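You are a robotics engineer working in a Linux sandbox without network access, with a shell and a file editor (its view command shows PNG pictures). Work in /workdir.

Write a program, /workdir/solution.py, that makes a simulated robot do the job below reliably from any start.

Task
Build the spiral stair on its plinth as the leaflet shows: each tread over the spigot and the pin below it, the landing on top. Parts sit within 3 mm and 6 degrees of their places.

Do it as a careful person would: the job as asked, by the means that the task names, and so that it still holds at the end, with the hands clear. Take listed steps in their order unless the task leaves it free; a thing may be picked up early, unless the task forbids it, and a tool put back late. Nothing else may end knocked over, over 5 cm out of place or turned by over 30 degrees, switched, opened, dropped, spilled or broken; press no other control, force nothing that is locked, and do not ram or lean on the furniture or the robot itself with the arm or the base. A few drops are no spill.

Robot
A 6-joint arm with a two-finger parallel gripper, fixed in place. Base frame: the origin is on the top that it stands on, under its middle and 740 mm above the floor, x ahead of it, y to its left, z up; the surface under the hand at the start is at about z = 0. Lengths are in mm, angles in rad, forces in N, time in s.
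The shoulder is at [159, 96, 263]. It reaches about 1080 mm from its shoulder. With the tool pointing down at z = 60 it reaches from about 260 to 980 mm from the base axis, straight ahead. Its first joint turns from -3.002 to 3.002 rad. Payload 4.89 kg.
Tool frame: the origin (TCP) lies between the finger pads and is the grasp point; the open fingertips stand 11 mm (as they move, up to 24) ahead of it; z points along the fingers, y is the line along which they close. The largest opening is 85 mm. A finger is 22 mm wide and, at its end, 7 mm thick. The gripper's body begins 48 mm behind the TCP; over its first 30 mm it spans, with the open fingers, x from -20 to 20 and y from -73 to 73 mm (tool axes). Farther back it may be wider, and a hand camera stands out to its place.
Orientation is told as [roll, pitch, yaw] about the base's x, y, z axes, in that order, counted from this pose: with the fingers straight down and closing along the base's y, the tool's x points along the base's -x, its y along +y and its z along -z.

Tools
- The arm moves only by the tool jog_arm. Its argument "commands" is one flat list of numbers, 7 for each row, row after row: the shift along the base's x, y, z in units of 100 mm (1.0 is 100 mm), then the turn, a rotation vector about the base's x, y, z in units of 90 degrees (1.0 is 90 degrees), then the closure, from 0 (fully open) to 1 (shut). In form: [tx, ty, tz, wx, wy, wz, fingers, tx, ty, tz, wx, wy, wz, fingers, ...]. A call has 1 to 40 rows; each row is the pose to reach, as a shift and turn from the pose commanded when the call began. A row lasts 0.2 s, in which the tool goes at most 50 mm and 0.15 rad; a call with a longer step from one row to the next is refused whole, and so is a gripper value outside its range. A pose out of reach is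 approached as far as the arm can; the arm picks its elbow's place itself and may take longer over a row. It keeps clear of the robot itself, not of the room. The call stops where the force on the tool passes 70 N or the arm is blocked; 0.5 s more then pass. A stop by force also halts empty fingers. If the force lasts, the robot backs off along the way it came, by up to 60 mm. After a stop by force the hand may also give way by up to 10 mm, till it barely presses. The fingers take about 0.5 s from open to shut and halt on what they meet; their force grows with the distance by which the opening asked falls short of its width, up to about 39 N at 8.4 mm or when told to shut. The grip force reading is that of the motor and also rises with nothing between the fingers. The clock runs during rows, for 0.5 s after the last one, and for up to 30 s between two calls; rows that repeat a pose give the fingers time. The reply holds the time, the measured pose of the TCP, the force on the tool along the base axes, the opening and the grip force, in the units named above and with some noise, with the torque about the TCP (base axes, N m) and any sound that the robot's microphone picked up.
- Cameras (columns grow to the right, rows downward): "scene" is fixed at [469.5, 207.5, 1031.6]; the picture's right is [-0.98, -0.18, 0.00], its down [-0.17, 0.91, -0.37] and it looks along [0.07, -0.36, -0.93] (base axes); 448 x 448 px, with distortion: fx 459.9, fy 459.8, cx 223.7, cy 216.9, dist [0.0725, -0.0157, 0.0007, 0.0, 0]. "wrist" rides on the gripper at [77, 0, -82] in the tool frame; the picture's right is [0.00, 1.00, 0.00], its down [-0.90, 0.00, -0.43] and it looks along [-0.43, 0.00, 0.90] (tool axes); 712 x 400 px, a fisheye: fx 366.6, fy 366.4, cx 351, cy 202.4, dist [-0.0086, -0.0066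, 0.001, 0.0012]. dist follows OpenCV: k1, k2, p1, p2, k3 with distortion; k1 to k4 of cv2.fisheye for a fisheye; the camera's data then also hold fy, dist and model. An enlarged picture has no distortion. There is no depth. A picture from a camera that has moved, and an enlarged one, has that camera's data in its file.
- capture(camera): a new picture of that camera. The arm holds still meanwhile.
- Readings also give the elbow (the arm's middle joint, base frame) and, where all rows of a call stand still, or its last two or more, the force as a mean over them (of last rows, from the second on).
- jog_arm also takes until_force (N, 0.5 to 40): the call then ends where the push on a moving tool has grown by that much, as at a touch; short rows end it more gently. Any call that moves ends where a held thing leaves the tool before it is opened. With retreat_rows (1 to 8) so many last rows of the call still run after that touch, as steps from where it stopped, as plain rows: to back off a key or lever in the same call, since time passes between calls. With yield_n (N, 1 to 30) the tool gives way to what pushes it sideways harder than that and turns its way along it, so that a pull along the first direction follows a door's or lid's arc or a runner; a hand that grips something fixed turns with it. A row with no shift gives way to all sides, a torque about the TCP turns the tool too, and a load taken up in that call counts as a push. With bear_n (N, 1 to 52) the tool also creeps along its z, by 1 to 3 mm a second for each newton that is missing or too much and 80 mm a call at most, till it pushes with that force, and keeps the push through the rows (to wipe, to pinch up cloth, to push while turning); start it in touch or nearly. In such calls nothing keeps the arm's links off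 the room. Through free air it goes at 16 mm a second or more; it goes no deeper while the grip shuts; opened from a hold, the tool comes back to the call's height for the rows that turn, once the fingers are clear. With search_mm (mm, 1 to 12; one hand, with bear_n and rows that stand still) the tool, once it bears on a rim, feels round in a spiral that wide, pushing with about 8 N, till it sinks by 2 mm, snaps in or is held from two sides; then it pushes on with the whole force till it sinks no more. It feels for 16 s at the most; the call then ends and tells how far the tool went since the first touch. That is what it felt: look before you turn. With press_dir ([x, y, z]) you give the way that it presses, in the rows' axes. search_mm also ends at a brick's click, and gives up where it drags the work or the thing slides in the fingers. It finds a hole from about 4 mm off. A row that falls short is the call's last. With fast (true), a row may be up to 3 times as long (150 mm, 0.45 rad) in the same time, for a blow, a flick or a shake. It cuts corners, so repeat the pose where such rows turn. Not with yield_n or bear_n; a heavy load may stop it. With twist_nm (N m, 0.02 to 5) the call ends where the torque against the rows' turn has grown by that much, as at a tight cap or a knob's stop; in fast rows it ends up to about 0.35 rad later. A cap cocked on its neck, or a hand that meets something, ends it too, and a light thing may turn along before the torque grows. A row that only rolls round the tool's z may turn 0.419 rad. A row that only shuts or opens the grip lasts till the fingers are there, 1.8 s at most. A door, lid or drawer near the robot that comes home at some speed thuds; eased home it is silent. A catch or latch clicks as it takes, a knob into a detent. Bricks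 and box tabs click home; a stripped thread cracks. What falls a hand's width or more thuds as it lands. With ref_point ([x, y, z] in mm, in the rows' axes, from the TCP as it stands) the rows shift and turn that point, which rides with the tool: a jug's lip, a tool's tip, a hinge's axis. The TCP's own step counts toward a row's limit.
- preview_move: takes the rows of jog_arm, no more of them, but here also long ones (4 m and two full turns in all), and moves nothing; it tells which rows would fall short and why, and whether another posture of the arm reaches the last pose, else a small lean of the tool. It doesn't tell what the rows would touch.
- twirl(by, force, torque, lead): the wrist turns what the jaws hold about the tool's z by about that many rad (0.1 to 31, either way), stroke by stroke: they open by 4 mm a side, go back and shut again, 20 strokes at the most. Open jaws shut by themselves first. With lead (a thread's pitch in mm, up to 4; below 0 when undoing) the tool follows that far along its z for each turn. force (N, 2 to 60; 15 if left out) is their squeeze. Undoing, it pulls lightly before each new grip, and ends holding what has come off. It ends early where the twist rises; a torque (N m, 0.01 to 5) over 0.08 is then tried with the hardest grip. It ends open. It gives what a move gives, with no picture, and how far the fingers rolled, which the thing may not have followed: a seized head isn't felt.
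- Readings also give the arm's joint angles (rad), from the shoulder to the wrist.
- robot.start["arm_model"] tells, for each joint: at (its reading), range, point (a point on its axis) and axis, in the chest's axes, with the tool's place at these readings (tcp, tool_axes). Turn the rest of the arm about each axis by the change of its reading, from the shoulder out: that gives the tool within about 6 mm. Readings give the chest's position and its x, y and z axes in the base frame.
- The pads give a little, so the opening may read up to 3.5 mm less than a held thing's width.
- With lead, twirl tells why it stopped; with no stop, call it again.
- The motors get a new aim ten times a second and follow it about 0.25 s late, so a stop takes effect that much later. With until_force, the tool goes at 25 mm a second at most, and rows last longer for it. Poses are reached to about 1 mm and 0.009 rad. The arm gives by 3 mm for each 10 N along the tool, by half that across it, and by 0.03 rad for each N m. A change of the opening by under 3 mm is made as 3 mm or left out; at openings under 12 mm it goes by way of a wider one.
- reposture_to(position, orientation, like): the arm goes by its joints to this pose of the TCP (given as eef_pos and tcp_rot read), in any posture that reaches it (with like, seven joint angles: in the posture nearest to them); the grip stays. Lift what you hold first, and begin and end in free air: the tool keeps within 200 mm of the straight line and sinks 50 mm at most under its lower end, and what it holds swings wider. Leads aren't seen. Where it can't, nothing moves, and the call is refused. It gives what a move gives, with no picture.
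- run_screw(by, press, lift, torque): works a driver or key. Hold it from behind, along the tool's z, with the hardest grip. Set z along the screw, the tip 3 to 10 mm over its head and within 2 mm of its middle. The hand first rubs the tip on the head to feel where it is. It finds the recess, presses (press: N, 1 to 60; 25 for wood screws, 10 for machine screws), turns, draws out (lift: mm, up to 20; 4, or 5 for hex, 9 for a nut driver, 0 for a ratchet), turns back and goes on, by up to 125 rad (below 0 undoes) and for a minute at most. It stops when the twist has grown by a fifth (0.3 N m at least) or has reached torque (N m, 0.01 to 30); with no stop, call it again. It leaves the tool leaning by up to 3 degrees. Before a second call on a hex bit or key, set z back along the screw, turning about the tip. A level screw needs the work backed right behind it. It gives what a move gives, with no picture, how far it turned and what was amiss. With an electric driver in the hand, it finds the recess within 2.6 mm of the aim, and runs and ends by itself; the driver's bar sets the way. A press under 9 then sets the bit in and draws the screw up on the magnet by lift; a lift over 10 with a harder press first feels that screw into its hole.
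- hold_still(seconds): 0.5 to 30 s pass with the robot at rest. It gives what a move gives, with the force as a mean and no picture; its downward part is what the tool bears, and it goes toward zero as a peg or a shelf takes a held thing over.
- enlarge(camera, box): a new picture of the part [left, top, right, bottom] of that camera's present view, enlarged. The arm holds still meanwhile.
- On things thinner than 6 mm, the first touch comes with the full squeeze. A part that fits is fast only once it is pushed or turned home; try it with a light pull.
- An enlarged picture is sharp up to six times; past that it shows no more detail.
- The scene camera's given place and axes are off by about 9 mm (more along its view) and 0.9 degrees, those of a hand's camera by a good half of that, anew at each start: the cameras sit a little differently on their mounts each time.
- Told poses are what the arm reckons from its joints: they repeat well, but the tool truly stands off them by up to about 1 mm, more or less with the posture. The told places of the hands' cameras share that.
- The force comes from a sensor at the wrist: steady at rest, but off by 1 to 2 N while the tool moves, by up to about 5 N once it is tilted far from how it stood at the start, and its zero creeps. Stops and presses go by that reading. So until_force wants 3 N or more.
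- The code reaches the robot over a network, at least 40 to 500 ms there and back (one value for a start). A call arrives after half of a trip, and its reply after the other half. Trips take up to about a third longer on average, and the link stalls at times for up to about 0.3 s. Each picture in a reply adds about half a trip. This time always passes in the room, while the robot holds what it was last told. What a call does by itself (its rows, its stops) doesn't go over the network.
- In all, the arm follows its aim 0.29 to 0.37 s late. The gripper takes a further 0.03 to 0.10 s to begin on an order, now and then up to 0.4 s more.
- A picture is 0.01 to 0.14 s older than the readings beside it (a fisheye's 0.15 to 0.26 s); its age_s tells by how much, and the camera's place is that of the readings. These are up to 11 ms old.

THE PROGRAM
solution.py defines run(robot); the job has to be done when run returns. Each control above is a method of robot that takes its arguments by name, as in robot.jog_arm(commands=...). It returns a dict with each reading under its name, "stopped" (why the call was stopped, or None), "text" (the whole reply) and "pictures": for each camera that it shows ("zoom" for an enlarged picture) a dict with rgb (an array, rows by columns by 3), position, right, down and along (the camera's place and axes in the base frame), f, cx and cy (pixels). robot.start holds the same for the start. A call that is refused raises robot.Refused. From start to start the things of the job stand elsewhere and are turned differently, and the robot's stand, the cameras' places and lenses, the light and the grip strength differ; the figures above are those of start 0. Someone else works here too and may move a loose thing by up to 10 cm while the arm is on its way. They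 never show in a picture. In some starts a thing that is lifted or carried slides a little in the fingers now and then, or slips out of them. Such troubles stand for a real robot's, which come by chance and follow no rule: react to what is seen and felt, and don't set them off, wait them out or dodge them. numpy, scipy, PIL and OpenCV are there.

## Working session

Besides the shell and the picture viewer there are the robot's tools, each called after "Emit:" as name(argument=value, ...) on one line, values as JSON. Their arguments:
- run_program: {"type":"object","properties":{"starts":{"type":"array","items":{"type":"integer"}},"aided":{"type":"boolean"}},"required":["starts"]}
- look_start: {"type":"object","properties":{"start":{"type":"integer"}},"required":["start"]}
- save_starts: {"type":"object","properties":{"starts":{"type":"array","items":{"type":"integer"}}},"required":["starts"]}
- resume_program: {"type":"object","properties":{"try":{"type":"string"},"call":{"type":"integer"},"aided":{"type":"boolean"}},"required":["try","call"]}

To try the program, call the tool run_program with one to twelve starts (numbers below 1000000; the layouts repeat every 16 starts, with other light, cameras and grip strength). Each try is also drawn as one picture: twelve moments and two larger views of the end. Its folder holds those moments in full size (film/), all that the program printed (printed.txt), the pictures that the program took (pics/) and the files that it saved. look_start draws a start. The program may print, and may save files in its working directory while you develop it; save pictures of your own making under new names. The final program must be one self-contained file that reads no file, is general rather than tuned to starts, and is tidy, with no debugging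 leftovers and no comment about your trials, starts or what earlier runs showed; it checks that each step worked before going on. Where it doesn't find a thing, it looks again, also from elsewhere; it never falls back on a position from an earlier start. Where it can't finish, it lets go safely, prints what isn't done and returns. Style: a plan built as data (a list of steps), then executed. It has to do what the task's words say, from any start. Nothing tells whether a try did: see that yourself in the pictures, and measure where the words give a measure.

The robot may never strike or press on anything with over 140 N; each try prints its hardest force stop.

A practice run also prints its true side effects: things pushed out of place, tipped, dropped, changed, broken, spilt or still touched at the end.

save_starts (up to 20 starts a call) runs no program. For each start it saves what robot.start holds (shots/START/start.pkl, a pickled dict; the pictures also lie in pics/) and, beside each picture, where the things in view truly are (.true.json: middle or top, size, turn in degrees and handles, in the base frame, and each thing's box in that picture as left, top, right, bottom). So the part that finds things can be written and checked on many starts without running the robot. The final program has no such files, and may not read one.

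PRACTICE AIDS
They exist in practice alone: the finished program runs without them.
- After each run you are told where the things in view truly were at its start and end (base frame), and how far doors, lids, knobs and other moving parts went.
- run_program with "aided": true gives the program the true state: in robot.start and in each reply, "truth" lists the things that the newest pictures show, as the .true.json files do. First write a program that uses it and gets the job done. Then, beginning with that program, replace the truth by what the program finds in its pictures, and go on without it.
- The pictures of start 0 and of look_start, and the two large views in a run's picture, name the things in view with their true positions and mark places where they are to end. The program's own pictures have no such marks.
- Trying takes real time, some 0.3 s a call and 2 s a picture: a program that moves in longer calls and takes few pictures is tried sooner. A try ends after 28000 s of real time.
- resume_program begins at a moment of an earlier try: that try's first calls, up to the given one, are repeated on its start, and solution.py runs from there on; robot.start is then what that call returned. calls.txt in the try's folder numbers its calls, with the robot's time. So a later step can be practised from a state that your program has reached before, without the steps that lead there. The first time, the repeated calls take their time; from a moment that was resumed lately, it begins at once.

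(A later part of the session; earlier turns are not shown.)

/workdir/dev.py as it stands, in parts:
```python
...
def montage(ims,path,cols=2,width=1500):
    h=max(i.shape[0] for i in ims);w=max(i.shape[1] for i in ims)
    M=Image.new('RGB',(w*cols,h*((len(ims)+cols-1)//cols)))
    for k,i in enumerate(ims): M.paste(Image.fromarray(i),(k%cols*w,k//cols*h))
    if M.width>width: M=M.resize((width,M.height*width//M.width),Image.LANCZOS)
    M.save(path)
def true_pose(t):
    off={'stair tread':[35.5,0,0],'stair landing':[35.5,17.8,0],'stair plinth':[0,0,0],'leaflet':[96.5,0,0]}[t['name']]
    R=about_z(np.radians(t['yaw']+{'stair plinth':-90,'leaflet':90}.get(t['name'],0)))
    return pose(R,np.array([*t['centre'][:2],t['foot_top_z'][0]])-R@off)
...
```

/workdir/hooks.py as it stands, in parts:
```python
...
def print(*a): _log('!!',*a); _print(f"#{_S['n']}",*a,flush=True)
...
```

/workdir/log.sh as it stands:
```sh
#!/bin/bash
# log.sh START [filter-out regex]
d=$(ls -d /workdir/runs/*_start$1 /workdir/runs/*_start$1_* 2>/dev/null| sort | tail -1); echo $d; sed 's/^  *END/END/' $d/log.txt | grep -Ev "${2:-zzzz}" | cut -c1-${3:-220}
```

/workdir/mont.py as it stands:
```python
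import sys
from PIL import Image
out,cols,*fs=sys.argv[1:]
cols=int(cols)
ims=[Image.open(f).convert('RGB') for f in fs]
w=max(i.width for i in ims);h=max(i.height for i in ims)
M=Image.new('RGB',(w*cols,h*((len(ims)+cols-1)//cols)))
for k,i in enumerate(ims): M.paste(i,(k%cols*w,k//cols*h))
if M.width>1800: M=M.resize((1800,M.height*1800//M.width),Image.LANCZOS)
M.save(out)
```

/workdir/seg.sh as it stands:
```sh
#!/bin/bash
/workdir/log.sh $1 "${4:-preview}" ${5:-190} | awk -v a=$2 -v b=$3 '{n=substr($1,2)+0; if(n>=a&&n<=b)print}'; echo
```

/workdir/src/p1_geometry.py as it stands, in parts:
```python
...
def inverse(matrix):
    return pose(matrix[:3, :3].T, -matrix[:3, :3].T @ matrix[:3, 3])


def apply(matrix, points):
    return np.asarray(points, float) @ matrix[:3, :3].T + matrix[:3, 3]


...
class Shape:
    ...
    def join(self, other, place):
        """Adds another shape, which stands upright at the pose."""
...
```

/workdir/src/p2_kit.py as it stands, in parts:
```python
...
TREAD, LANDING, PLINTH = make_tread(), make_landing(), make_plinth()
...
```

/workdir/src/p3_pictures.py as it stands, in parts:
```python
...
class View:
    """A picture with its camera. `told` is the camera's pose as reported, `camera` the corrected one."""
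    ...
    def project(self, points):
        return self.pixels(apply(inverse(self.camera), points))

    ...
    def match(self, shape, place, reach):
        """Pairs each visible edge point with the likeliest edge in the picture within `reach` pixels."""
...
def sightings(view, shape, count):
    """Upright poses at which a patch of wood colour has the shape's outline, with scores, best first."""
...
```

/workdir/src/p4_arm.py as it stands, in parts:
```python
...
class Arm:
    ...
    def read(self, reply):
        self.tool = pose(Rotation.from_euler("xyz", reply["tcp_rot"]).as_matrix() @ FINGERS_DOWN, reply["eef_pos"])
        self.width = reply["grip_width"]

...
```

```bash
cd /workdir && ./seg.sh 1 90 95 TRUE 300; ./seg.sh 15 74 77 TRUE 300; ./seg.sh 3 88 91 TRUE 300; ./log.sh 6 | grep err | head -24; ./log.sh 6 | grep preview | sed 's/.*(row [0-9]*: //; s/;.*//' | sort | uniq -c; ./log.sh 3 | grep preview | sed 's/.*(row [0-9]*: //; s/;.*//' | sort | uniq -c; tail -3 runs/013_start1/calls.txt; ls runs/013_start1 runs/013_start1/film
```

```text
#94   jog 157.2 [329.3, -42.5, 265.9] F [-0.3, 0.5, 1.0] w 85.2 ['the forearm leant on something, up to 67 N', 'hardest press of base, trunk or arm so far: 66 N', 'stops so far: 1', 'stopped in row 15: the arm was blocked (forearm on something outside); the commanded pose is now the measured ']
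#94 !! 2 stopped in row 15: the arm was blocked (forearm on something outside); the commanded pose is now the measured one

#75   fit017 tread share 0.74 n 344 [814.6 -152.1 107.3] yaw -89.1 lean 0.5 moved 1.2 cpu 0.1
#75 measure_held off [-0.2 -1.1  0.4] [0.4 0.6 1. ] w 30.0 cpu 0.2
#75 pick  cpu 1.0
#77 !! 2 the arm fell short

#88    err 2 [ 0.4  0.2 -0.4] [-0.08, 0.03, 0.05]
#91 !! 0 the arm fell short

#11    err 3 [-0.3  0.1 -0.2] [0.17, 0.03, -0.1]
#39    err 1 [-0.3  0.3 -0.2] [-0.29, 0.13, -0.13]
#40    err 18 [-0.2  0.4 -0.1] [-0.29, 0.13, -0.13]
#42    err 1 [ 0.   0.2 -0.2] [0.19, 0.03, 0.15]
#43    err 1 [ 0.4  0.1 -0.4] [0.05, 0.06, -0.09]
#44    err 1 [-0.2 -0.3 -0.6] [-0.09, 0.1, 0.19]
#45    err 2 [-0.2 -0.  -0.7] [0.04, 0.2, 0.14]
#59    err 2 [-0.2 -0.1 -0.5] [-0.27, -0.01, -0.18]
#196    err 1 [-0.5  0.  -0.5] [0.09, 0.18, -0.09]
#197    err 17 [-0.2  0.3 -0.4] [0.09, 0.18, -0.09]
#199    err 1 [-0.   0.6 -0.3] [-0.01, 0.16, -0.05]
#200    err 1 [ 0.4  0.2 -0.6] [-0.12, 0.13, -0.0]
#201    err 1 [ 0.6  0.5 -0.6] [-0.22, 0.11, 0.04]
#202    err 2 [ 0.5  0.6 -0.5] [-0.03, -0.31, -0.01]
#207    err 2 [ 0.2 -0.2 -0.4] [-0.15, -0.13, 0.13]
#220    err 1 [ 0.3  0.6 -0.1] [0.18, 0.2, 0.2]
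#221    err 17 [-0.1 -0.  -0.6] [0.18, 0.2, 0.2]
#223    err 1 [ 0.2  0.6 -0.2] [-0.1, 0.11, -0.0]
#224    err 1 [ 0.6  0.2 -0.5] [0.12, 0.27, 0.32]
#225    err 1 [-0.2  0.3  0.1] [-0.17, 0.19, 0.11]
#226    err 2 [-0.1  0.4  0.2] [-0.17, 0.19, 0.11]
#231    err 2 [ 0.3  0.1 -0.2] [0.03, -0.06, -0.29]
#244    err 1 [ 0.4  0.3 -0.5] [-0.13, 0.04, -0.07]
#245    err 18 [ 0.4  0.5 -0.9] [-0.13, 0.04, -0.07]
      1 the arm woul
      1 the arm would meet the robot
      1 the arm would meet the robot's b
    129 the arm would meet the robot's body
      1 #139   preview: would fall short: row 9, 10, 11, 12, 13, 14, 15, 16, 17, 18, 19, 20, 21, 22, 23, 24, 25, 26, 27, 28, 29, 30, 31, 32, 33, 34, 35 (r
      1 #149   preview: would fall short: row 4, 5, 6, 7, 8, 9, 10, 11, 12, 13, 14, 15, 16, 17, 18, 19, 20, 21, 22, 23, 24, 25, 26, 27, 28, 29, 30, 31, 32
      1 #150   preview: would fall short: row 3, 4, 5, 6, 7, 8, 9, 10, 11, 12, 13, 14, 15, 16, 17, 18, 19, 20, 21, 22, 23, 24, 25, 26, 27, 28, 29, 30, 31,
      1 #151   preview: would fall short: row 3, 4, 5, 6, 7, 8, 9, 10, 11, 12, 13, 14, 15, 16, 17, 18, 19, 20, 21, 22, 23, 24, 25, 26, 27, 28, 29, 30, 31,
      1 #152   preview: would fall short: row 3, 4, 5, 6, 7, 8, 9, 10, 11, 12, 13, 14, 15, 16, 17, 18, 19, 20, 21, 22, 23, 24, 25, 26, 27, 28, 29, 30, 31,
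      1 #156   preview: would fall short: row 6, 7, 8, 9, 10, 11, 12, 13, 14, 15, 16, 17, 18, 19, 20, 21, 22, 23, 24, 25, 26, 27, 28, 29, 30, 31, 32 (row 
      1 #157   preview: would fall short: row 4, 5, 6, 7, 8, 9, 10, 11, 12, 13, 14, 15, 16, 17, 18, 19, 20, 21, 22, 23, 24, 25, 26, 27, 28, 29, 30, 31 (ro
      1 #158   preview: would fall short: row 4, 5, 6, 7, 8, 9, 10, 11, 12, 13, 14, 15, 16, 17, 18, 19, 20, 21, 22, 23, 24, 25, 26, 27, 28, 29, 30, 31, 32
      1 #159   preview: would fall short: row 3, 4, 5, 6, 7, 8, 9, 10, 11, 12, 13, 14, 15, 16, 17, 18, 19, 20, 21, 22, 23, 24, 25, 26, 27, 28, 29, 30, 31,
      1 #167   preview: would fall short: row 4, 5, 6, 7, 8, 9, 10, 11, 12, 13, 14, 15, 16, 17, 18, 19, 20, 21, 22, 23, 24, 25, 26, 27, 28, 29, 30, 31 (ro
      1 #168   preview: would fall short: row 3, 4, 5, 6, 7, 8, 9, 10, 11, 12, 13, 14, 15, 16, 17, 18, 19, 20, 21, 22, 23, 24, 25, 26, 27, 28, 29, 30, 31 
      1 #169   preview: would fall short: row 3, 4, 5, 6, 7, 8, 9, 10, 11, 12, 13, 14, 15, 16, 17, 18, 19, 20, 21, 22, 23, 24, 25, 26, 27, 28, 29, 30, 31,
      1 #170   preview: would fall short: row 3, 4, 5, 6, 7, 8, 9, 10, 11, 12, 13, 14, 15, 16, 17, 18, 19, 20, 21, 22, 23, 24, 25, 26, 27, 28, 29, 30, 31,
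      1 the
      1 the 
      1 the arm w
      1 the arm wou
      2 the arm would
      1 the arm would meet th
      1 the arm would meet the ro
      1 the arm would meet the robot
      2 the arm would meet the robot'
      3 the arm would meet the robot's b
      3 the arm would meet the robot's bo
     42 the arm would meet the robot's body
117 194.1 s capture
118 194.2 s enlarge
119 194.3 s capture
runs/013_start1:
calls.txt
film
film.png
fit001.jpg
fit001.pkl
fit002.jpg
fit002.pkl
fit003.jpg
fit003.pkl
fit004.jpg
fit004.pkl
fit005.jpg
fit005.pkl
fit006.jpg
fit006.pkl
fit007.jpg
fit007.pkl
fit008.jpg
fit008.pkl
fit009.jpg
fit009.pkl
fit010.jpg
fit010.pkl
fit011.jpg
fit011.pkl
fit012.jpg
fit012.pkl
fit013.jpg
fit013.pkl
fit014.jpg
fit014.pkl
fit015.jpg
fit015.pkl
fit016.jpg
fit016.pkl
fit017.jpg
fit017.pkl
fit018.jpg
fit018.pkl
fit019.jpg
fit019.pkl
fit020.jpg
fit020.pkl
fit021.jpg
fit021.pkl
log.txt
pics
printed.txt
solution.py

runs/013_start1/film:
00_0s.png
01_12s.png
02_24s.png
03_48s.png
04_60s.png
05_81s.png
06_92s.png
07_119s.png
08_133s.png
09_157s.png
10_181s.png
11_194s.png
```

```bash
cd /workdir && python mont.py /tmp/m.png 3 runs/013_start1/film/08* runs/013_start1/film/09* runs/013_start1/film/11* runs/013_start15/film/1[01]* runs/013_start6/film/11*; ./seg.sh 1 84 95 zzz 250
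```

```text
#84   fit018 tread share 0.78 n 335 [698.9 -151.5 107.6] yaw -96.1 lean 0.3 moved 1.3 cpu 0.1
#84 measure_held off [-0.1 -0.5 -1.2] [ 0.  -0.4 -0.1] w 30.0 cpu 0.2
#84 pick  cpu 0.9
#87    err 2 [-0.4 -0.1 -0.6] [-0.18, -0.05, 0.02]
#94   jog 157.2 [329.3, -42.5, 265.9] F [-0.3, 0.5, 1.0] w 85.2 ['the forearm leant on something, up to 67 N', 'hardest press of base, trunk or arm so far: 66 N', 'stops so far: 1', 'stopped in row 15: the arm was blocked (forearm on something outsid
#94 !! 2 stopped in row 15: the arm was blocked (forearm on something outside); the commanded pose is now the measured one
```

View /tmp/m.png

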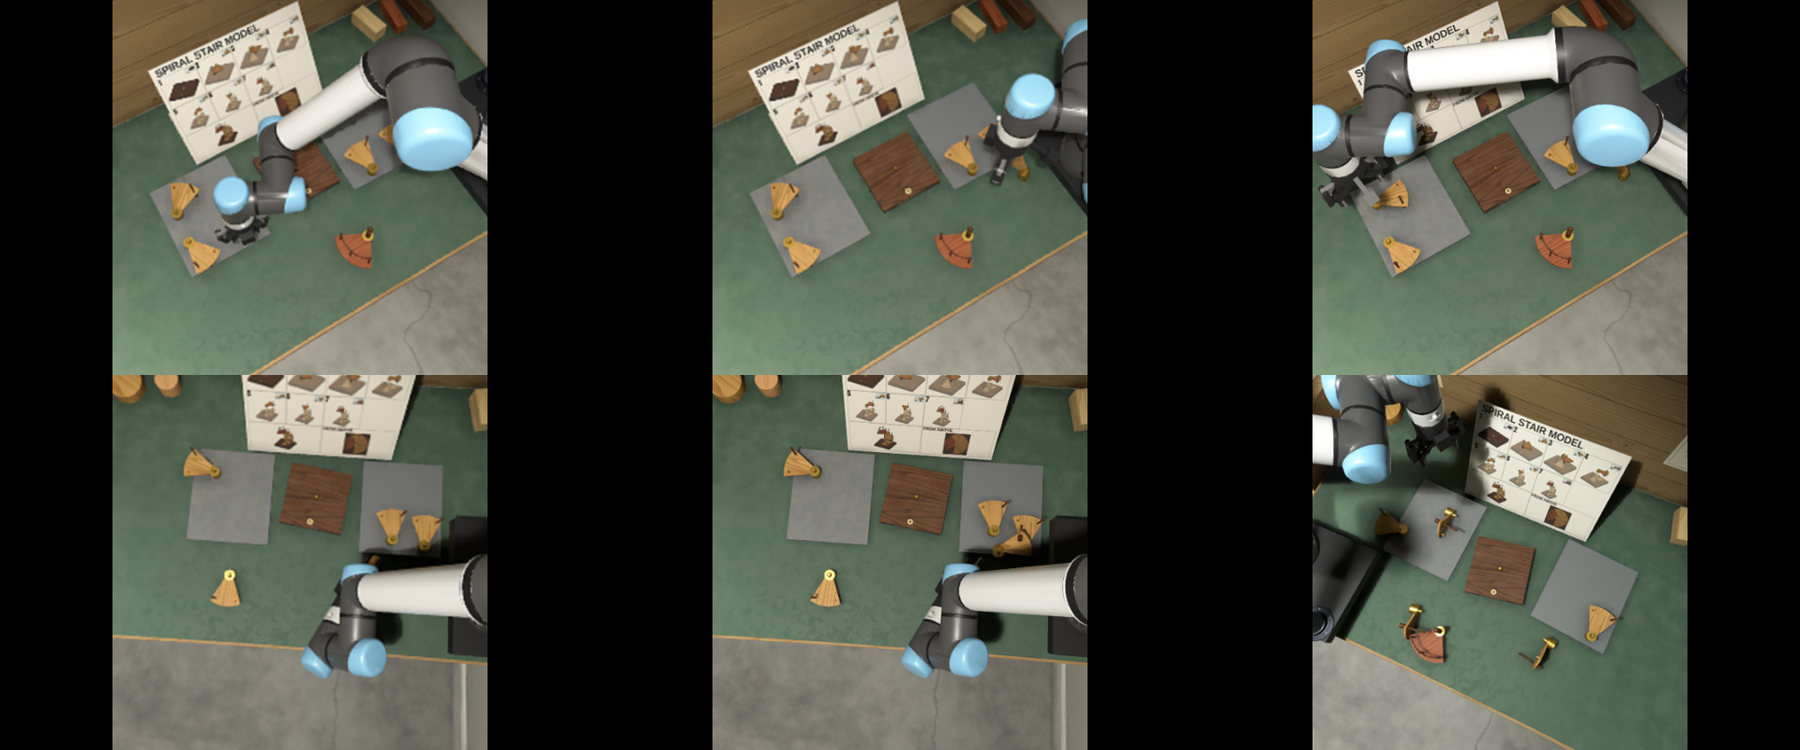

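```bash
cd /workdir && cat > t4.py <<'E'
from dev import *
ims=[]
for s in (9,12,2,21,18,30):
    d=pickle.load(open(f'shots/{s}/start.pkl','rb')); v=View(d['pictures']['scene']); im=cv2.resize(v.rgb,None,fx=1.5,fy=1.5)
    for x,c in((-110,(0,255,0)),(-150,(255,255,0)),(-200,(255,0,0)),(-250,(0,0,255))):
        for y in range(-700,200,20):
            u=v.project(np.array([x,y,0.]))*1.5; cv2.circle(im,tuple(int(a) for a in u),1,c,-1)
    ims.append(im)
montage(ims,'/tmp/m.png',3,1700)
E
python t4.py; python - <<'E'
import numpy as np
r=np.hypot(269.3,42.5); a=np.sqrt(r*r-127**2)-100; h=266+142-263; s=np.hypot(a,h); q2=np.arctan2(a,h)-np.arccos((425**2+s*s-392**2)/(2*425*s)); q1=np.arctan2(-42.5,269.3)-np.arcsin(127/r); print(60+425*np.sin(q2)*np.cos(q1))
E
```

```text
-70.32078338569158
```

View /tmp/m.png

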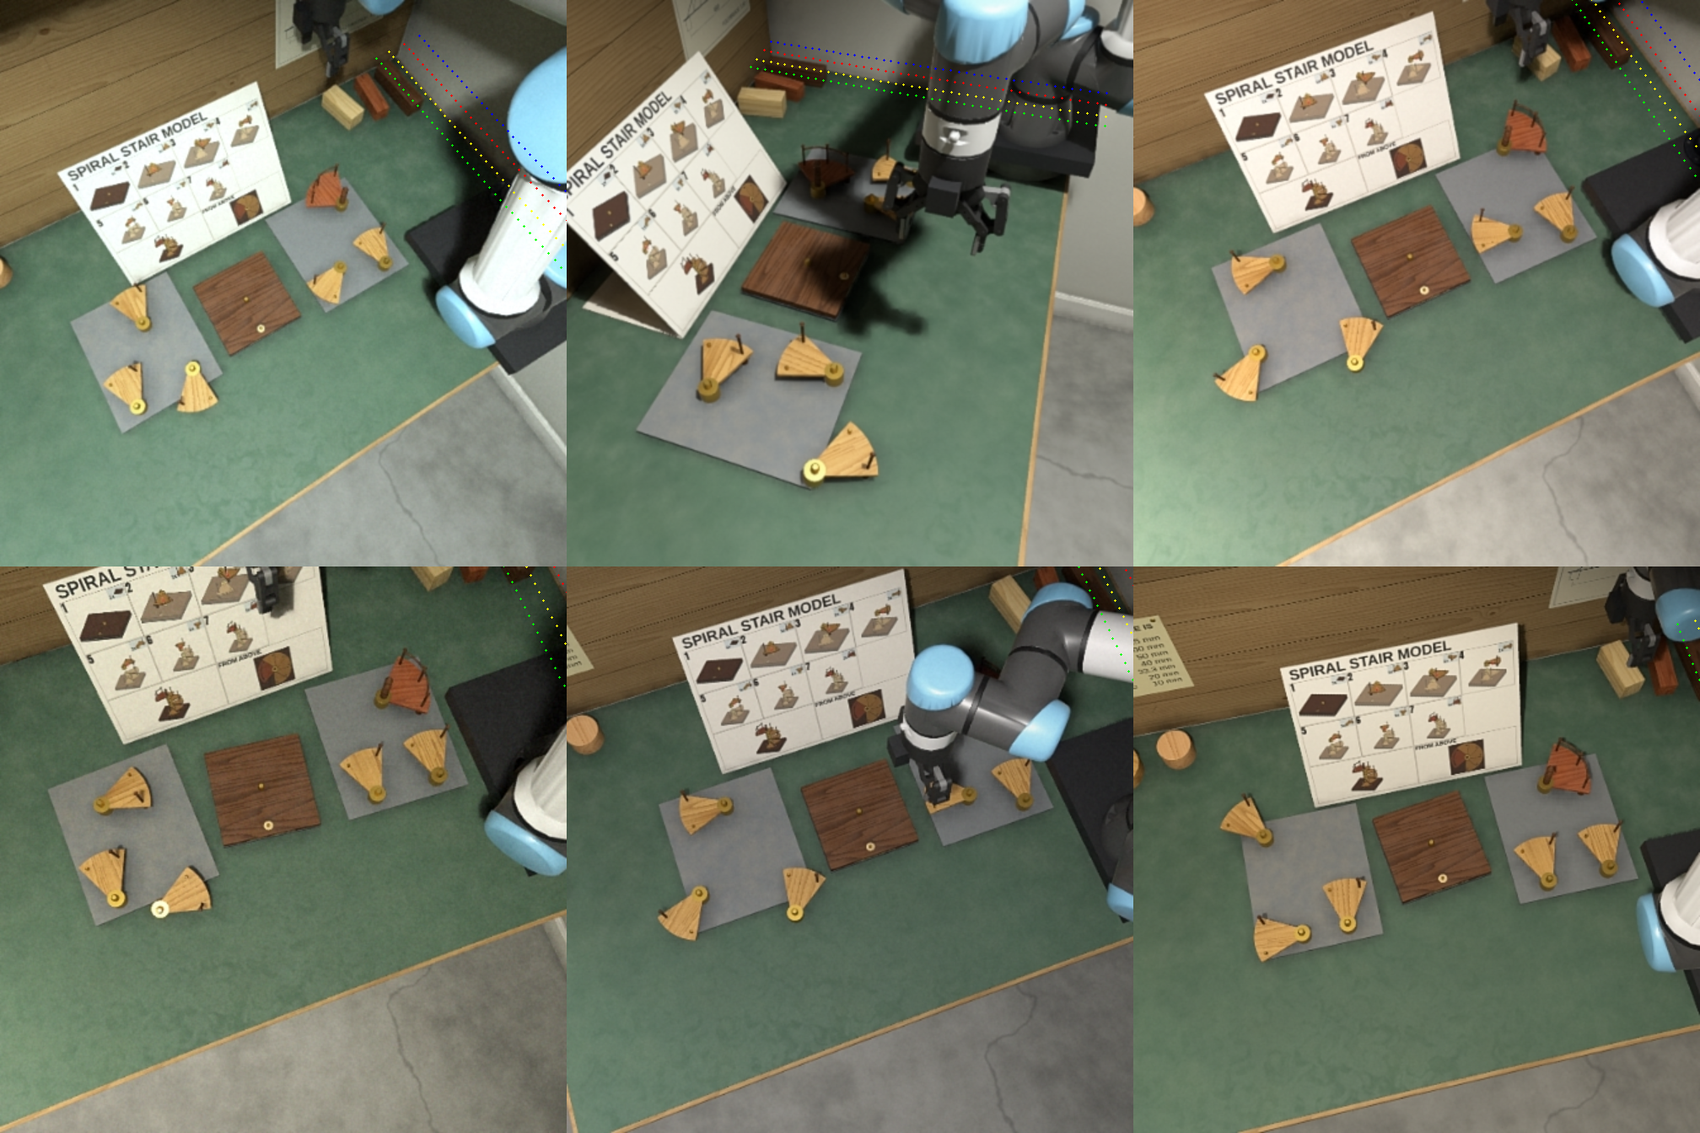

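```bash
cd /workdir && for s in 7 3 6 1 15; do ./log.sh $s zzz 900 | grep -o "('stair [a-z]*', ([^)]*), [-0-9.]*, [1-9][0-9]*)" | sort -u | tr '\n' ' '; echo; done; ./log.sh 12 zzz 900 | tail -5; ls runs/013_start6/pics | grep zoom.png | tr '\n' ' '; ls runs/013_start7/pics | grep zoom.png | tr '\n' ' '; python - <<'E'
import glob,os
fs=[]
for s in (6,7,3):
    z=sorted(glob.glob(f'runs/013_start{s}/pics/*.png'))
    sel=[b for a,b in zip(z,z[1:]) if 'wrist' in a and 'zoom' in b][-(8 if s==6 else 6):]
    fs+=sel[::2]
print(fs)
os.system('python mont.py /tmp/m.png 4 '+' '.join(fs))
E
```

```text
('stair landing', (337.0, -74.0, 43.0), -4.0, 90) ('stair tread', (359.0, -176.0, 18.0), -169.0, 133) 



('stair landing', (364.0, -43.0, 40.0), -152.0, 98) ('stair landing', (368.0, -42.0, 42.0), -152.0, 97) ('stair tread', (236.0, -157.0, 28.0), -168.0, 132) ('stair tread', (237.0, -157.0, 29.0), -169.0, 130) ('stair tread', (340.0, -39.0, 108.0), 139.0, 69) 
#74 !! fit tread 2: stopped in row 10: the held thing left the tool; the commanded pose is now the measured one
#76 !! fit tread 2: the tread is not in the fingers as it should be
#78 !! fit tread 2: the tread is not in the fingers as it should be
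#78 !! not done: fit tread 2
#78 !! END built 1 calls 78 real 191 cpu 28
010_zoom.png 014_zoom.png 019_zoom.png 025_zoom.png 032_zoom.png 033_zoom.png 034_zoom.png 040_zoom.png 041_zoom.png 042_zoom.png 046_zoom.png 050_zoom.png 057_zoom.png 203_zoom.png 207_zoom.png 212_zoom.png 216_zoom.png 223_zoom.png 232_zoom.png 237_zoom.png 241_zoom.png 244_zoom.png 251_zoom.png 260_zoom.png 265_zoom.png 268_zoom.png 272_zoom.png 278_zoom.png 287_zoom.png 292_zoom.png 010_zoom.png 014_zoom.png 019_zoom.png 025_zoom.png 036_zoom.png 037_zoom.png 038_zoom.png 044_zoom.png 045_zoom.png 050_zoom.png 055_zoom.png 059_zoom.png 063_zoom.png 070_zoom.png 083_zoom.png 088_zoom.png 091_zoom.png 095_zoom.png 102_zoom.png 112_zoom.png 116_zoom.png 120_zoom.png 123_zoom.png 130_zoom.png 139_zoom.png 144_zoom.png ['runs/013_start6/pics/203_zoom.png', 'runs/013_start6/pics/232_zoom.png', 'runs/013_start6/pics/260_zoom.png', 'runs/013_start6/pics/287_zoom.png', 'runs/013_start7/pics/083_zoom.png', 'runs/013_start7/pics/112_zoom.png', 'runs/013_start7/pics/139_zoom.png', 'runs/013_start3/pics/141_zoom.png', 'runs/013_start3/pics/199_zoom.png', 'runs/013_start3/pics/231_zoom.png']
```

View /tmp/m.png

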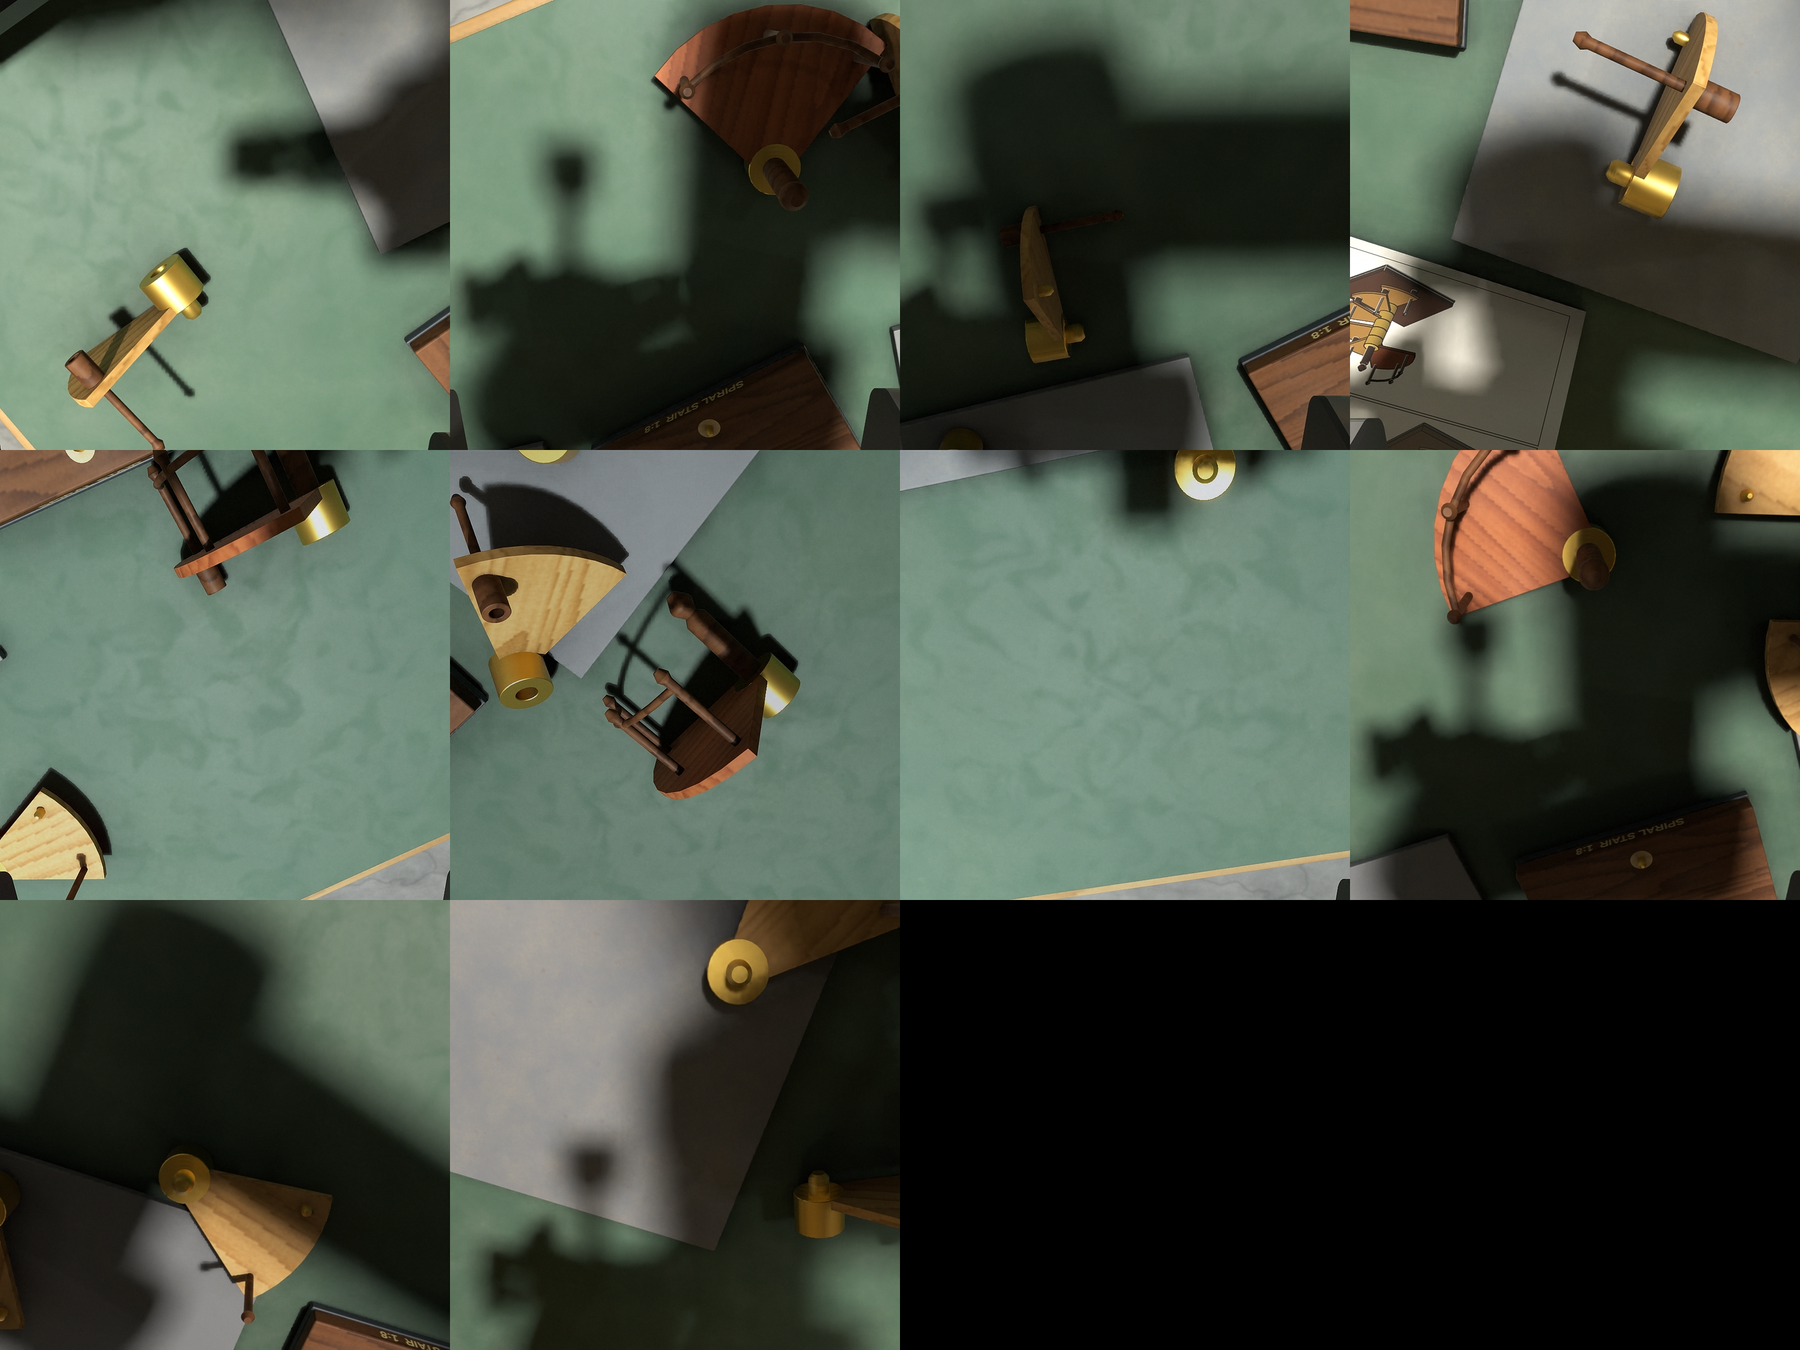

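```bash
cd /workdir && python - <<'E'
import numpy as np
D={7:((503,-263,171),(511,-298,-80),(544,-269,-36)),3:((304,-542,-90),(337,-529,20),(303,-501,65)),6:((261,-543,-79),(292,-526,30),(254,-505,75)),0:((502,-277,-171),(520,-307,-61),(542,-269,-16)),1:((493,-247,180),(506,-280,-70),(534,-245,-25)),5:((509,-183,173),(518,-217,-78),(550,-187,-33)),10:((168,604,53),(134,614,163),(145,571,-152)),13:((582,-169,-43),(596,-138,66),(552,-144,111)),15:((511,-269,172),(519,-305,-79),(551,-274,-34))}
def R(a): a=np.radians(a); return np.array([[np.cos(a),-np.sin(a)],[np.sin(a),np.cos(a)]])
for s,(p,t,l) in D.items():
    print(s,(R(p[2]+110).T@(np.array(t[:2])-p[:2])).round(1),(t[2]-p[2]-110+180)%360-180,(R(p[2]+155).T@(np.array(l[:2])-p[:2])).round(1),(l[2]-p[2]-155+180)%360-180)
import glob,re
for f in sorted(glob.glob('runs/01[013]*/log.txt')+glob.glob('runs/010*/printed.txt')):
    o=[]
    for l in open(f):
        m=re.match(r'#(\d+) measure_held off \[(.*)\] \[(.*)\] w (\S+)',l)
        if m:
            a=np.array(m[2].split(),float);b=np.array(m[3].split(),float)
            if abs(a).max()>1.8 or abs(b).max()>2: o.append(f"#{m[1]}{a}{b}w{m[4]}")
    if o: print(f,o[:9])
E
ls runs/011_start0 | grep -v fit; tail -3 runs/011_start0/printed.txt
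```

```text
7 [35.9  1.2] -1 [37.3 18. ] -2
3 [35.5  0.9] 0 [36.7 18.2] 0
6 [35.3 -1.4] -1 [35.2 16. ] -1
0 [35.   1.2] 0 [36.2 18.7] 0
1 [35.5  0.9] 0 [36.3 19.1] 0
5 [35.2  1.1] -1 [36.9 18.3] -1
10 [35.4  0.4] 0 [35.8 18.3] 0
13 [34.  -0.8] -1 [34.4 18.5] -1
15 [36.9  0.3] -1 [36.3 17.6] -1
runs/010_start4/printed.txt ['#127[-0.5 -0.  -0.4][ 0.1  2.5 -0.4]w29.9', '#148[-0.6 -0.1 -0.8][-0.1  4.5 -2. ]w29.9', '#152[-0.6 -0.1 -0.8][-0.1  4.5 -2. ]w29.9']
runs/011_start1/log.txt ['#63[ 0.2 -0.7 -0.4][-0.   0.5  2.7]w30.0', '#67[ 0.2 -0.7 -0.4][-0.   0.5  2.7]w30.0']
runs/011_start10/log.txt ['#336[ 1.7 -0.1 -0.5][ 0.2 -6.7 -0.2]w29.9', '#340[ 1.9 -0.4 -0.4][-0.3 -6.9 -0.1]w29.9', '#348[ 2.8 -0.2 -0.5][ -0.1 -12.   -0.2]w29.9', '#352[ 2.9 -0.3 -0.1][ -0.2 -12.   -0.1]w29.9', '#459[ 0.1 -1.3  0.3][-3.7 -0.9  0.2]w29.9']
runs/011_start14/log.txt ['#120[-0.6 -0.8 -1.1][-0.2  3.   0.4]w30.0', '#124[-0.6 -0.6 -1.1][0.2 3.  0.6]w30.0', '#176[-1.8 -1.8  0.8][-2.3  3.4 -1.5]w11.9']
runs/011_start8/log.txt ['#86[-0.3  0.3  1.1][ 0.2  3.6 -1.8]w30.0', '#90[-0.8  0.2  1. ][-0.3  6.5 -3.9]w30.0']
calls.txt
film
film.png
log.txt
pics
printed.txt
solution.py
#117 fit tread 3: the tread stopped 9.4 mm over its seat
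#234 END built 6 calls 234 real 422 cpu 41
```

```bash
cd /workdir && cat >> dev.py <<'E'
def truths(s):
    out={}
    for k in [k for k in [*range(32),41,42,43,59] if k%16==s%16]:
        for c in('scene','wrist'):
            t=json.load(open(f'/workdir/shots/{k}/pics/000_{c}.true.json')); t=t if isinstance(t,list) else t['things']
            for x in t:
                if not any(y['name']==x['name'] and norm(np.subtract(y['centre'],x['centre']))<10 for y in out.values()): out[len(out)]=x
    return list(out.values())
STARTS=[*range(32),41,42,43,59]
def start_of(s): return pickle.load(open(f'/workdir/shots/{s}/start.pkl','rb'))
E
cat > t5.py <<'E'
from dev import *
for s in STARTS:
    d=start_of(s); T=truths(s); P=[t for t in T if t['name']=='stair plinth'][0]; L=true_pose([t for t in T if t['name']=='leaflet'][0])
    v=View(d['pictures']['scene']); aim=v.camera[:3,3]-v.camera[:3,2]*v.camera[2,3]/v.camera[2,2]
    o=[]
    for c in('scene','wrist'):
        r=sightings(View(d['pictures'][c]),PLINTH,2); o+=[f"{sc:.2f}/{norm(p[:2,3]-P['centre'][:2]):4.0f}" for sc,p in r]
    print(s,'aim',apply(inverse(L),aim)[:2].round(),'plinth',apply(inverse(L),P['centre'])[:2].round(),'hand',apply(inverse(L),d['eef_pos']).round(),*o)
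for sh,c in((TREAD,[6,-.5,14.5]),(LANDING,[10,3,19])):
    f=ConvexHull(sh.wire).equations;c=np.array(c);h=-(f[:,:3]@c+f[:,3]);feet=c+f[:,:3]*h[:,None];ok=(feet@f[:,:3].T+f[:,3]).max(1)<.02
    print(np.unique(np.c_[np.degrees(np.arccos(-f[ok,2])).round(),np.degrees(np.arctan2(f[ok,1],f[ok,0])).round(),h[ok].round(1)],axis=0).tolist())
E
python t5.py
```

```text
0 aim [-220.   40.] plinth [-139.   -4.] hand [-112.   30.  243.] 4.23/  21 0.82/ 219 2.63/   3 0.76/ 370
1 aim [-194.  -21.] plinth [-162.  -19.] hand [-257.  -61.  317.] 3.73/   8 0.76/ 461 3.56/   4 1.04/ 710
2 aim [-188.  -16.] plinth [-170.  -18.] hand [  17. -295.  295.] 2.97/  11 0.93/ 672 1.46/  25 0.76/ 291
3 aim [-185.   52.] plinth [-162.   37.] hand [-40. 260. 298.] 3.50/   7 0.82/ 713 1.00/   7 0.86/ 510
4 aim [-264.   84.] plinth [-210.   49.] hand [-220.  204.  275.] 2.83/  18 0.80/ 291 3.97/   8 0.92/ 258
5 aim [-253.  -33.] plinth [-177.    2.] hand [-359.  141.  249.] 1.27/   8 0.83/ 277 0.77/  14 0.75/ 218
6 aim [-170.    7.] plinth [-192.   -3.] hand [ 70. 273. 265.] 3.54/  22 0.73/ 477 0.97/ 309 0.71/1230
7 aim [-324.   28.] plinth [-150.    1.] hand [ -12. -162.  319.] 3.11/  33 0.84/ 262 1.92/   7 0.66/ 281
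8 aim [-200.   30.] plinth [-136.   47.] hand [-192.  192.  319.] 2.60/  21 0.77/ 227 2.88/   6 0.79/ 665
9 aim [-141.  -86.] plinth [-166.    9.] hand [ 110. -328.  311.] 3.81/  14 0.90/ 656 0.83/ 313 0.81/  27
10 aim [-206.  -10.] plinth [-145.   -6.] hand [-430.  -85.  326.] 2.84/  20 1.14/ 547 0.78/ 260 0.72/1075
11 aim [-200.  -44.] plinth [-148.   33.] hand [-722. -176.  432.] 2.52/  13 0.70/ 270 1.47/   9 0.92/ 472
12 aim [-217.   -9.] plinth [-136.    3.] hand [-371.  109.  274.] 2.55/  19 1.30/ 613 0.82/  15 0.78/ 221
13 aim [-203.    6.] plinth [-162.    9.] hand [-37. 218. 255.] 3.05/  23 0.81/ 568 3.23/   8 0.97/ 267
14 aim [ -98. -112.] plinth [-132.    6.] hand [-293.   10.  305.] 1.65/   7 0.90/ 701 2.76/  11 0.91/ 202Traceback (most recent call last):
  File "/workdir/t5.py", line 3, in <module>
    d=start_of(s); T=truths(s); P=[t for t in T if t['name']=='stair plinth'][0]; L=true_pose([t for t in T if t['name']=='leaflet'][0])
                                                                                              ~~~~~~~~~~~~~~~~~~~~~~~~~~~~~~~~~~~~~~^^^
IndexError: list index out of range
```

```bash
cd /workdir && python - <<'E'
s=open('dev.py').read()
if 'k%16==s%16' in s and "510.0,-500.0" not in s:
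    s=s.replace("    return list(out.values())\n","    if not any(x['name']=='leaflet' for x in out.values()): out[-1]=dict(name='leaflet',centre=[510.0,-500.0,133.0],yaw=180.0,foot_top_z=[0,265])\n    return list(out.values())\n")
    open('dev.py','w').write(s)
E
python t5.py | tail -24
```

```text
14 aim [ -98. -112.] plinth [-132.    6.] hand [-293.   10.  305.] 1.65/   7 0.90/ 701 2.76/  11 0.91/ 202
15 aim [-309.   40.] plinth [-134.    1.] hand [-507.  -81.  243.] 3.76/  10 0.86/ 278 2.77/  14 0.63/1006
16 aim [-245.   12.] plinth [-139.   -4.] hand [ -63. -245.  330.] 3.42/   4 0.83/ 231 2.51/  12 0.71/ 259
17 aim [-198.   28.] plinth [-162.  -19.] hand [-572.   26.  346.] 2.50/  19 0.76/ 300 2.72/   7 0.69/ 218
18 aim [-232.   15.] plinth [-170.  -18.] hand [-239.  -92.  333.] 3.04/  21 0.88/ 277 2.94/   5 0.72/1058
19 aim [-235.   56.] plinth [-162.   37.] hand [-162.  182.  310.] 2.72/  10 0.81/ 702 2.96/   8 0.79/ 257
20 aim [-238.  105.] plinth [-210.   49.] hand [-335.  -54.  262.] 2.15/  37 0.91/ 698 2.52/  17 0.80/ 253
21 aim [-265.   -9.] plinth [-177.    2.] hand [ 40. -80. 283.] 2.86/  13 0.77/ 295 2.78/  19 0.76/ 211
22 aim [-224.   -7.] plinth [-192.   -3.] hand [-206.   61.  278.] 2.67/   9 0.84/ 218 3.92/   4 1.07/ 687
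23 aim [-327.   28.] plinth [-150.    1.] hand [-39. -64. 352.] 3.32/  10 0.82/ 231 3.40/  11 0.71/ 354
24 aim [-215.   14.] plinth [-136.   47.] hand [-362.  111.  259.] 2.38/  20 0.78/ 335 2.32/   8 0.77/ 493
25 aim [-196.  -16.] plinth [-166.    9.] hand [ 101. -239.  322.] 2.77/  17 0.78/ 296 1.29/  16 0.81/ 304
26 aim [-239.    5.] plinth [-145.   -6.] hand [-98. 138. 311.] 2.84/  17 0.78/ 554 2.72/   3 0.89/ 281
27 aim [-195.   -4.] plinth [-148.   33.] hand [-623. -204.  351.] 2.23/   8 0.79/ 282 1.34/  18 0.94/ 259
28 aim [-211.   37.] plinth [-136.    3.] hand [-95. -60. 313.] 2.99/  24 0.73/ 263 3.61/   7 0.73/ 939
29 aim [-200.    3.] plinth [-162.    9.] hand [-120.  132.  284.] 2.11/   4 0.81/ 279 2.66/   4 0.84/ 270
30 aim [-115.   24.] plinth [-132.    6.] hand [  76. -383.  263.] 3.55/   9 0.77/ 233 0.94/ 280 0.84/  51
31 aim [-230.   90.] plinth [-134.    1.] hand [-562.   96.  341.] 3.50/  14 0.93/ 639 2.20/   6 0.84/ 269
41 aim [-171.   -7.] plinth [-166.    9.] hand [-493.   68.  332.] 3.45/   9 0.88/ 299 1.81/   4 0.65/ 680
42 aim [-52. 124.] plinth [-145.   -6.] hand [ 57. 302. 330.] 3.40/  42 0.89/ 223 2.78/  18 1.20/ 277
43 aim [-180.  -37.] plinth [-148.   33.] hand [-656. -196.  300.] 2.21/  33 0.76/ 302 0.92/ 254 0.68/ 684
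59 aim [-208.  -38.] plinth [-148.   33.] hand [  8. 301. 346.] 3.45/  13 0.74/ 281 0.97/   7 0.92/ 251
[[0.0, 0.0, 14.5], [90.0, -169.0, 20.4], [90.0, -109.0, 16.3], [90.0, 109.0, 17.3], [90.0, 146.0, 19.8], [90.0, 169.0, 20.5], [103.0, -25.0, 80.3], [103.0, -18.0, 80.0], [104.0, -11.0, 79.7], [132.0, 169.0, 21.6], [133.0, -141.0, 20.5], [134.0, -169.0, 21.3], [134.0, 109.0, 19.0]]
[[0.0, -180.0, 19.0], [90.0, -169.0, 25.0], [90.0, -109.0, 20.9], [90.0, -23.0, 77.5], [90.0, -12.0, 76.4], [90.0, 0.0, 75.6], [90.0, 12.0, 75.2], [90.0, 23.0, 75.2], [90.0, 35.0, 75.6], [90.0, 47.0, 76.5], [90.0, 58.0, 77.7], [90.0, 144.0, 21.0], [102.0, -23.0, 76.8], [102.0, 12.0, 74.4], [102.0, 23.0, 74.5], [104.0, 35.0, 74.6], [105.0, 0.0, 74.3], [105.0, 2.0, 74.3], [105.0, 31.0, 74.5], [105.0, 45.0, 75.3], [170.0, -2.0, 65.7], [170.0, 22.0, 65.8], [170.0, 38.0, 65.7]]
```

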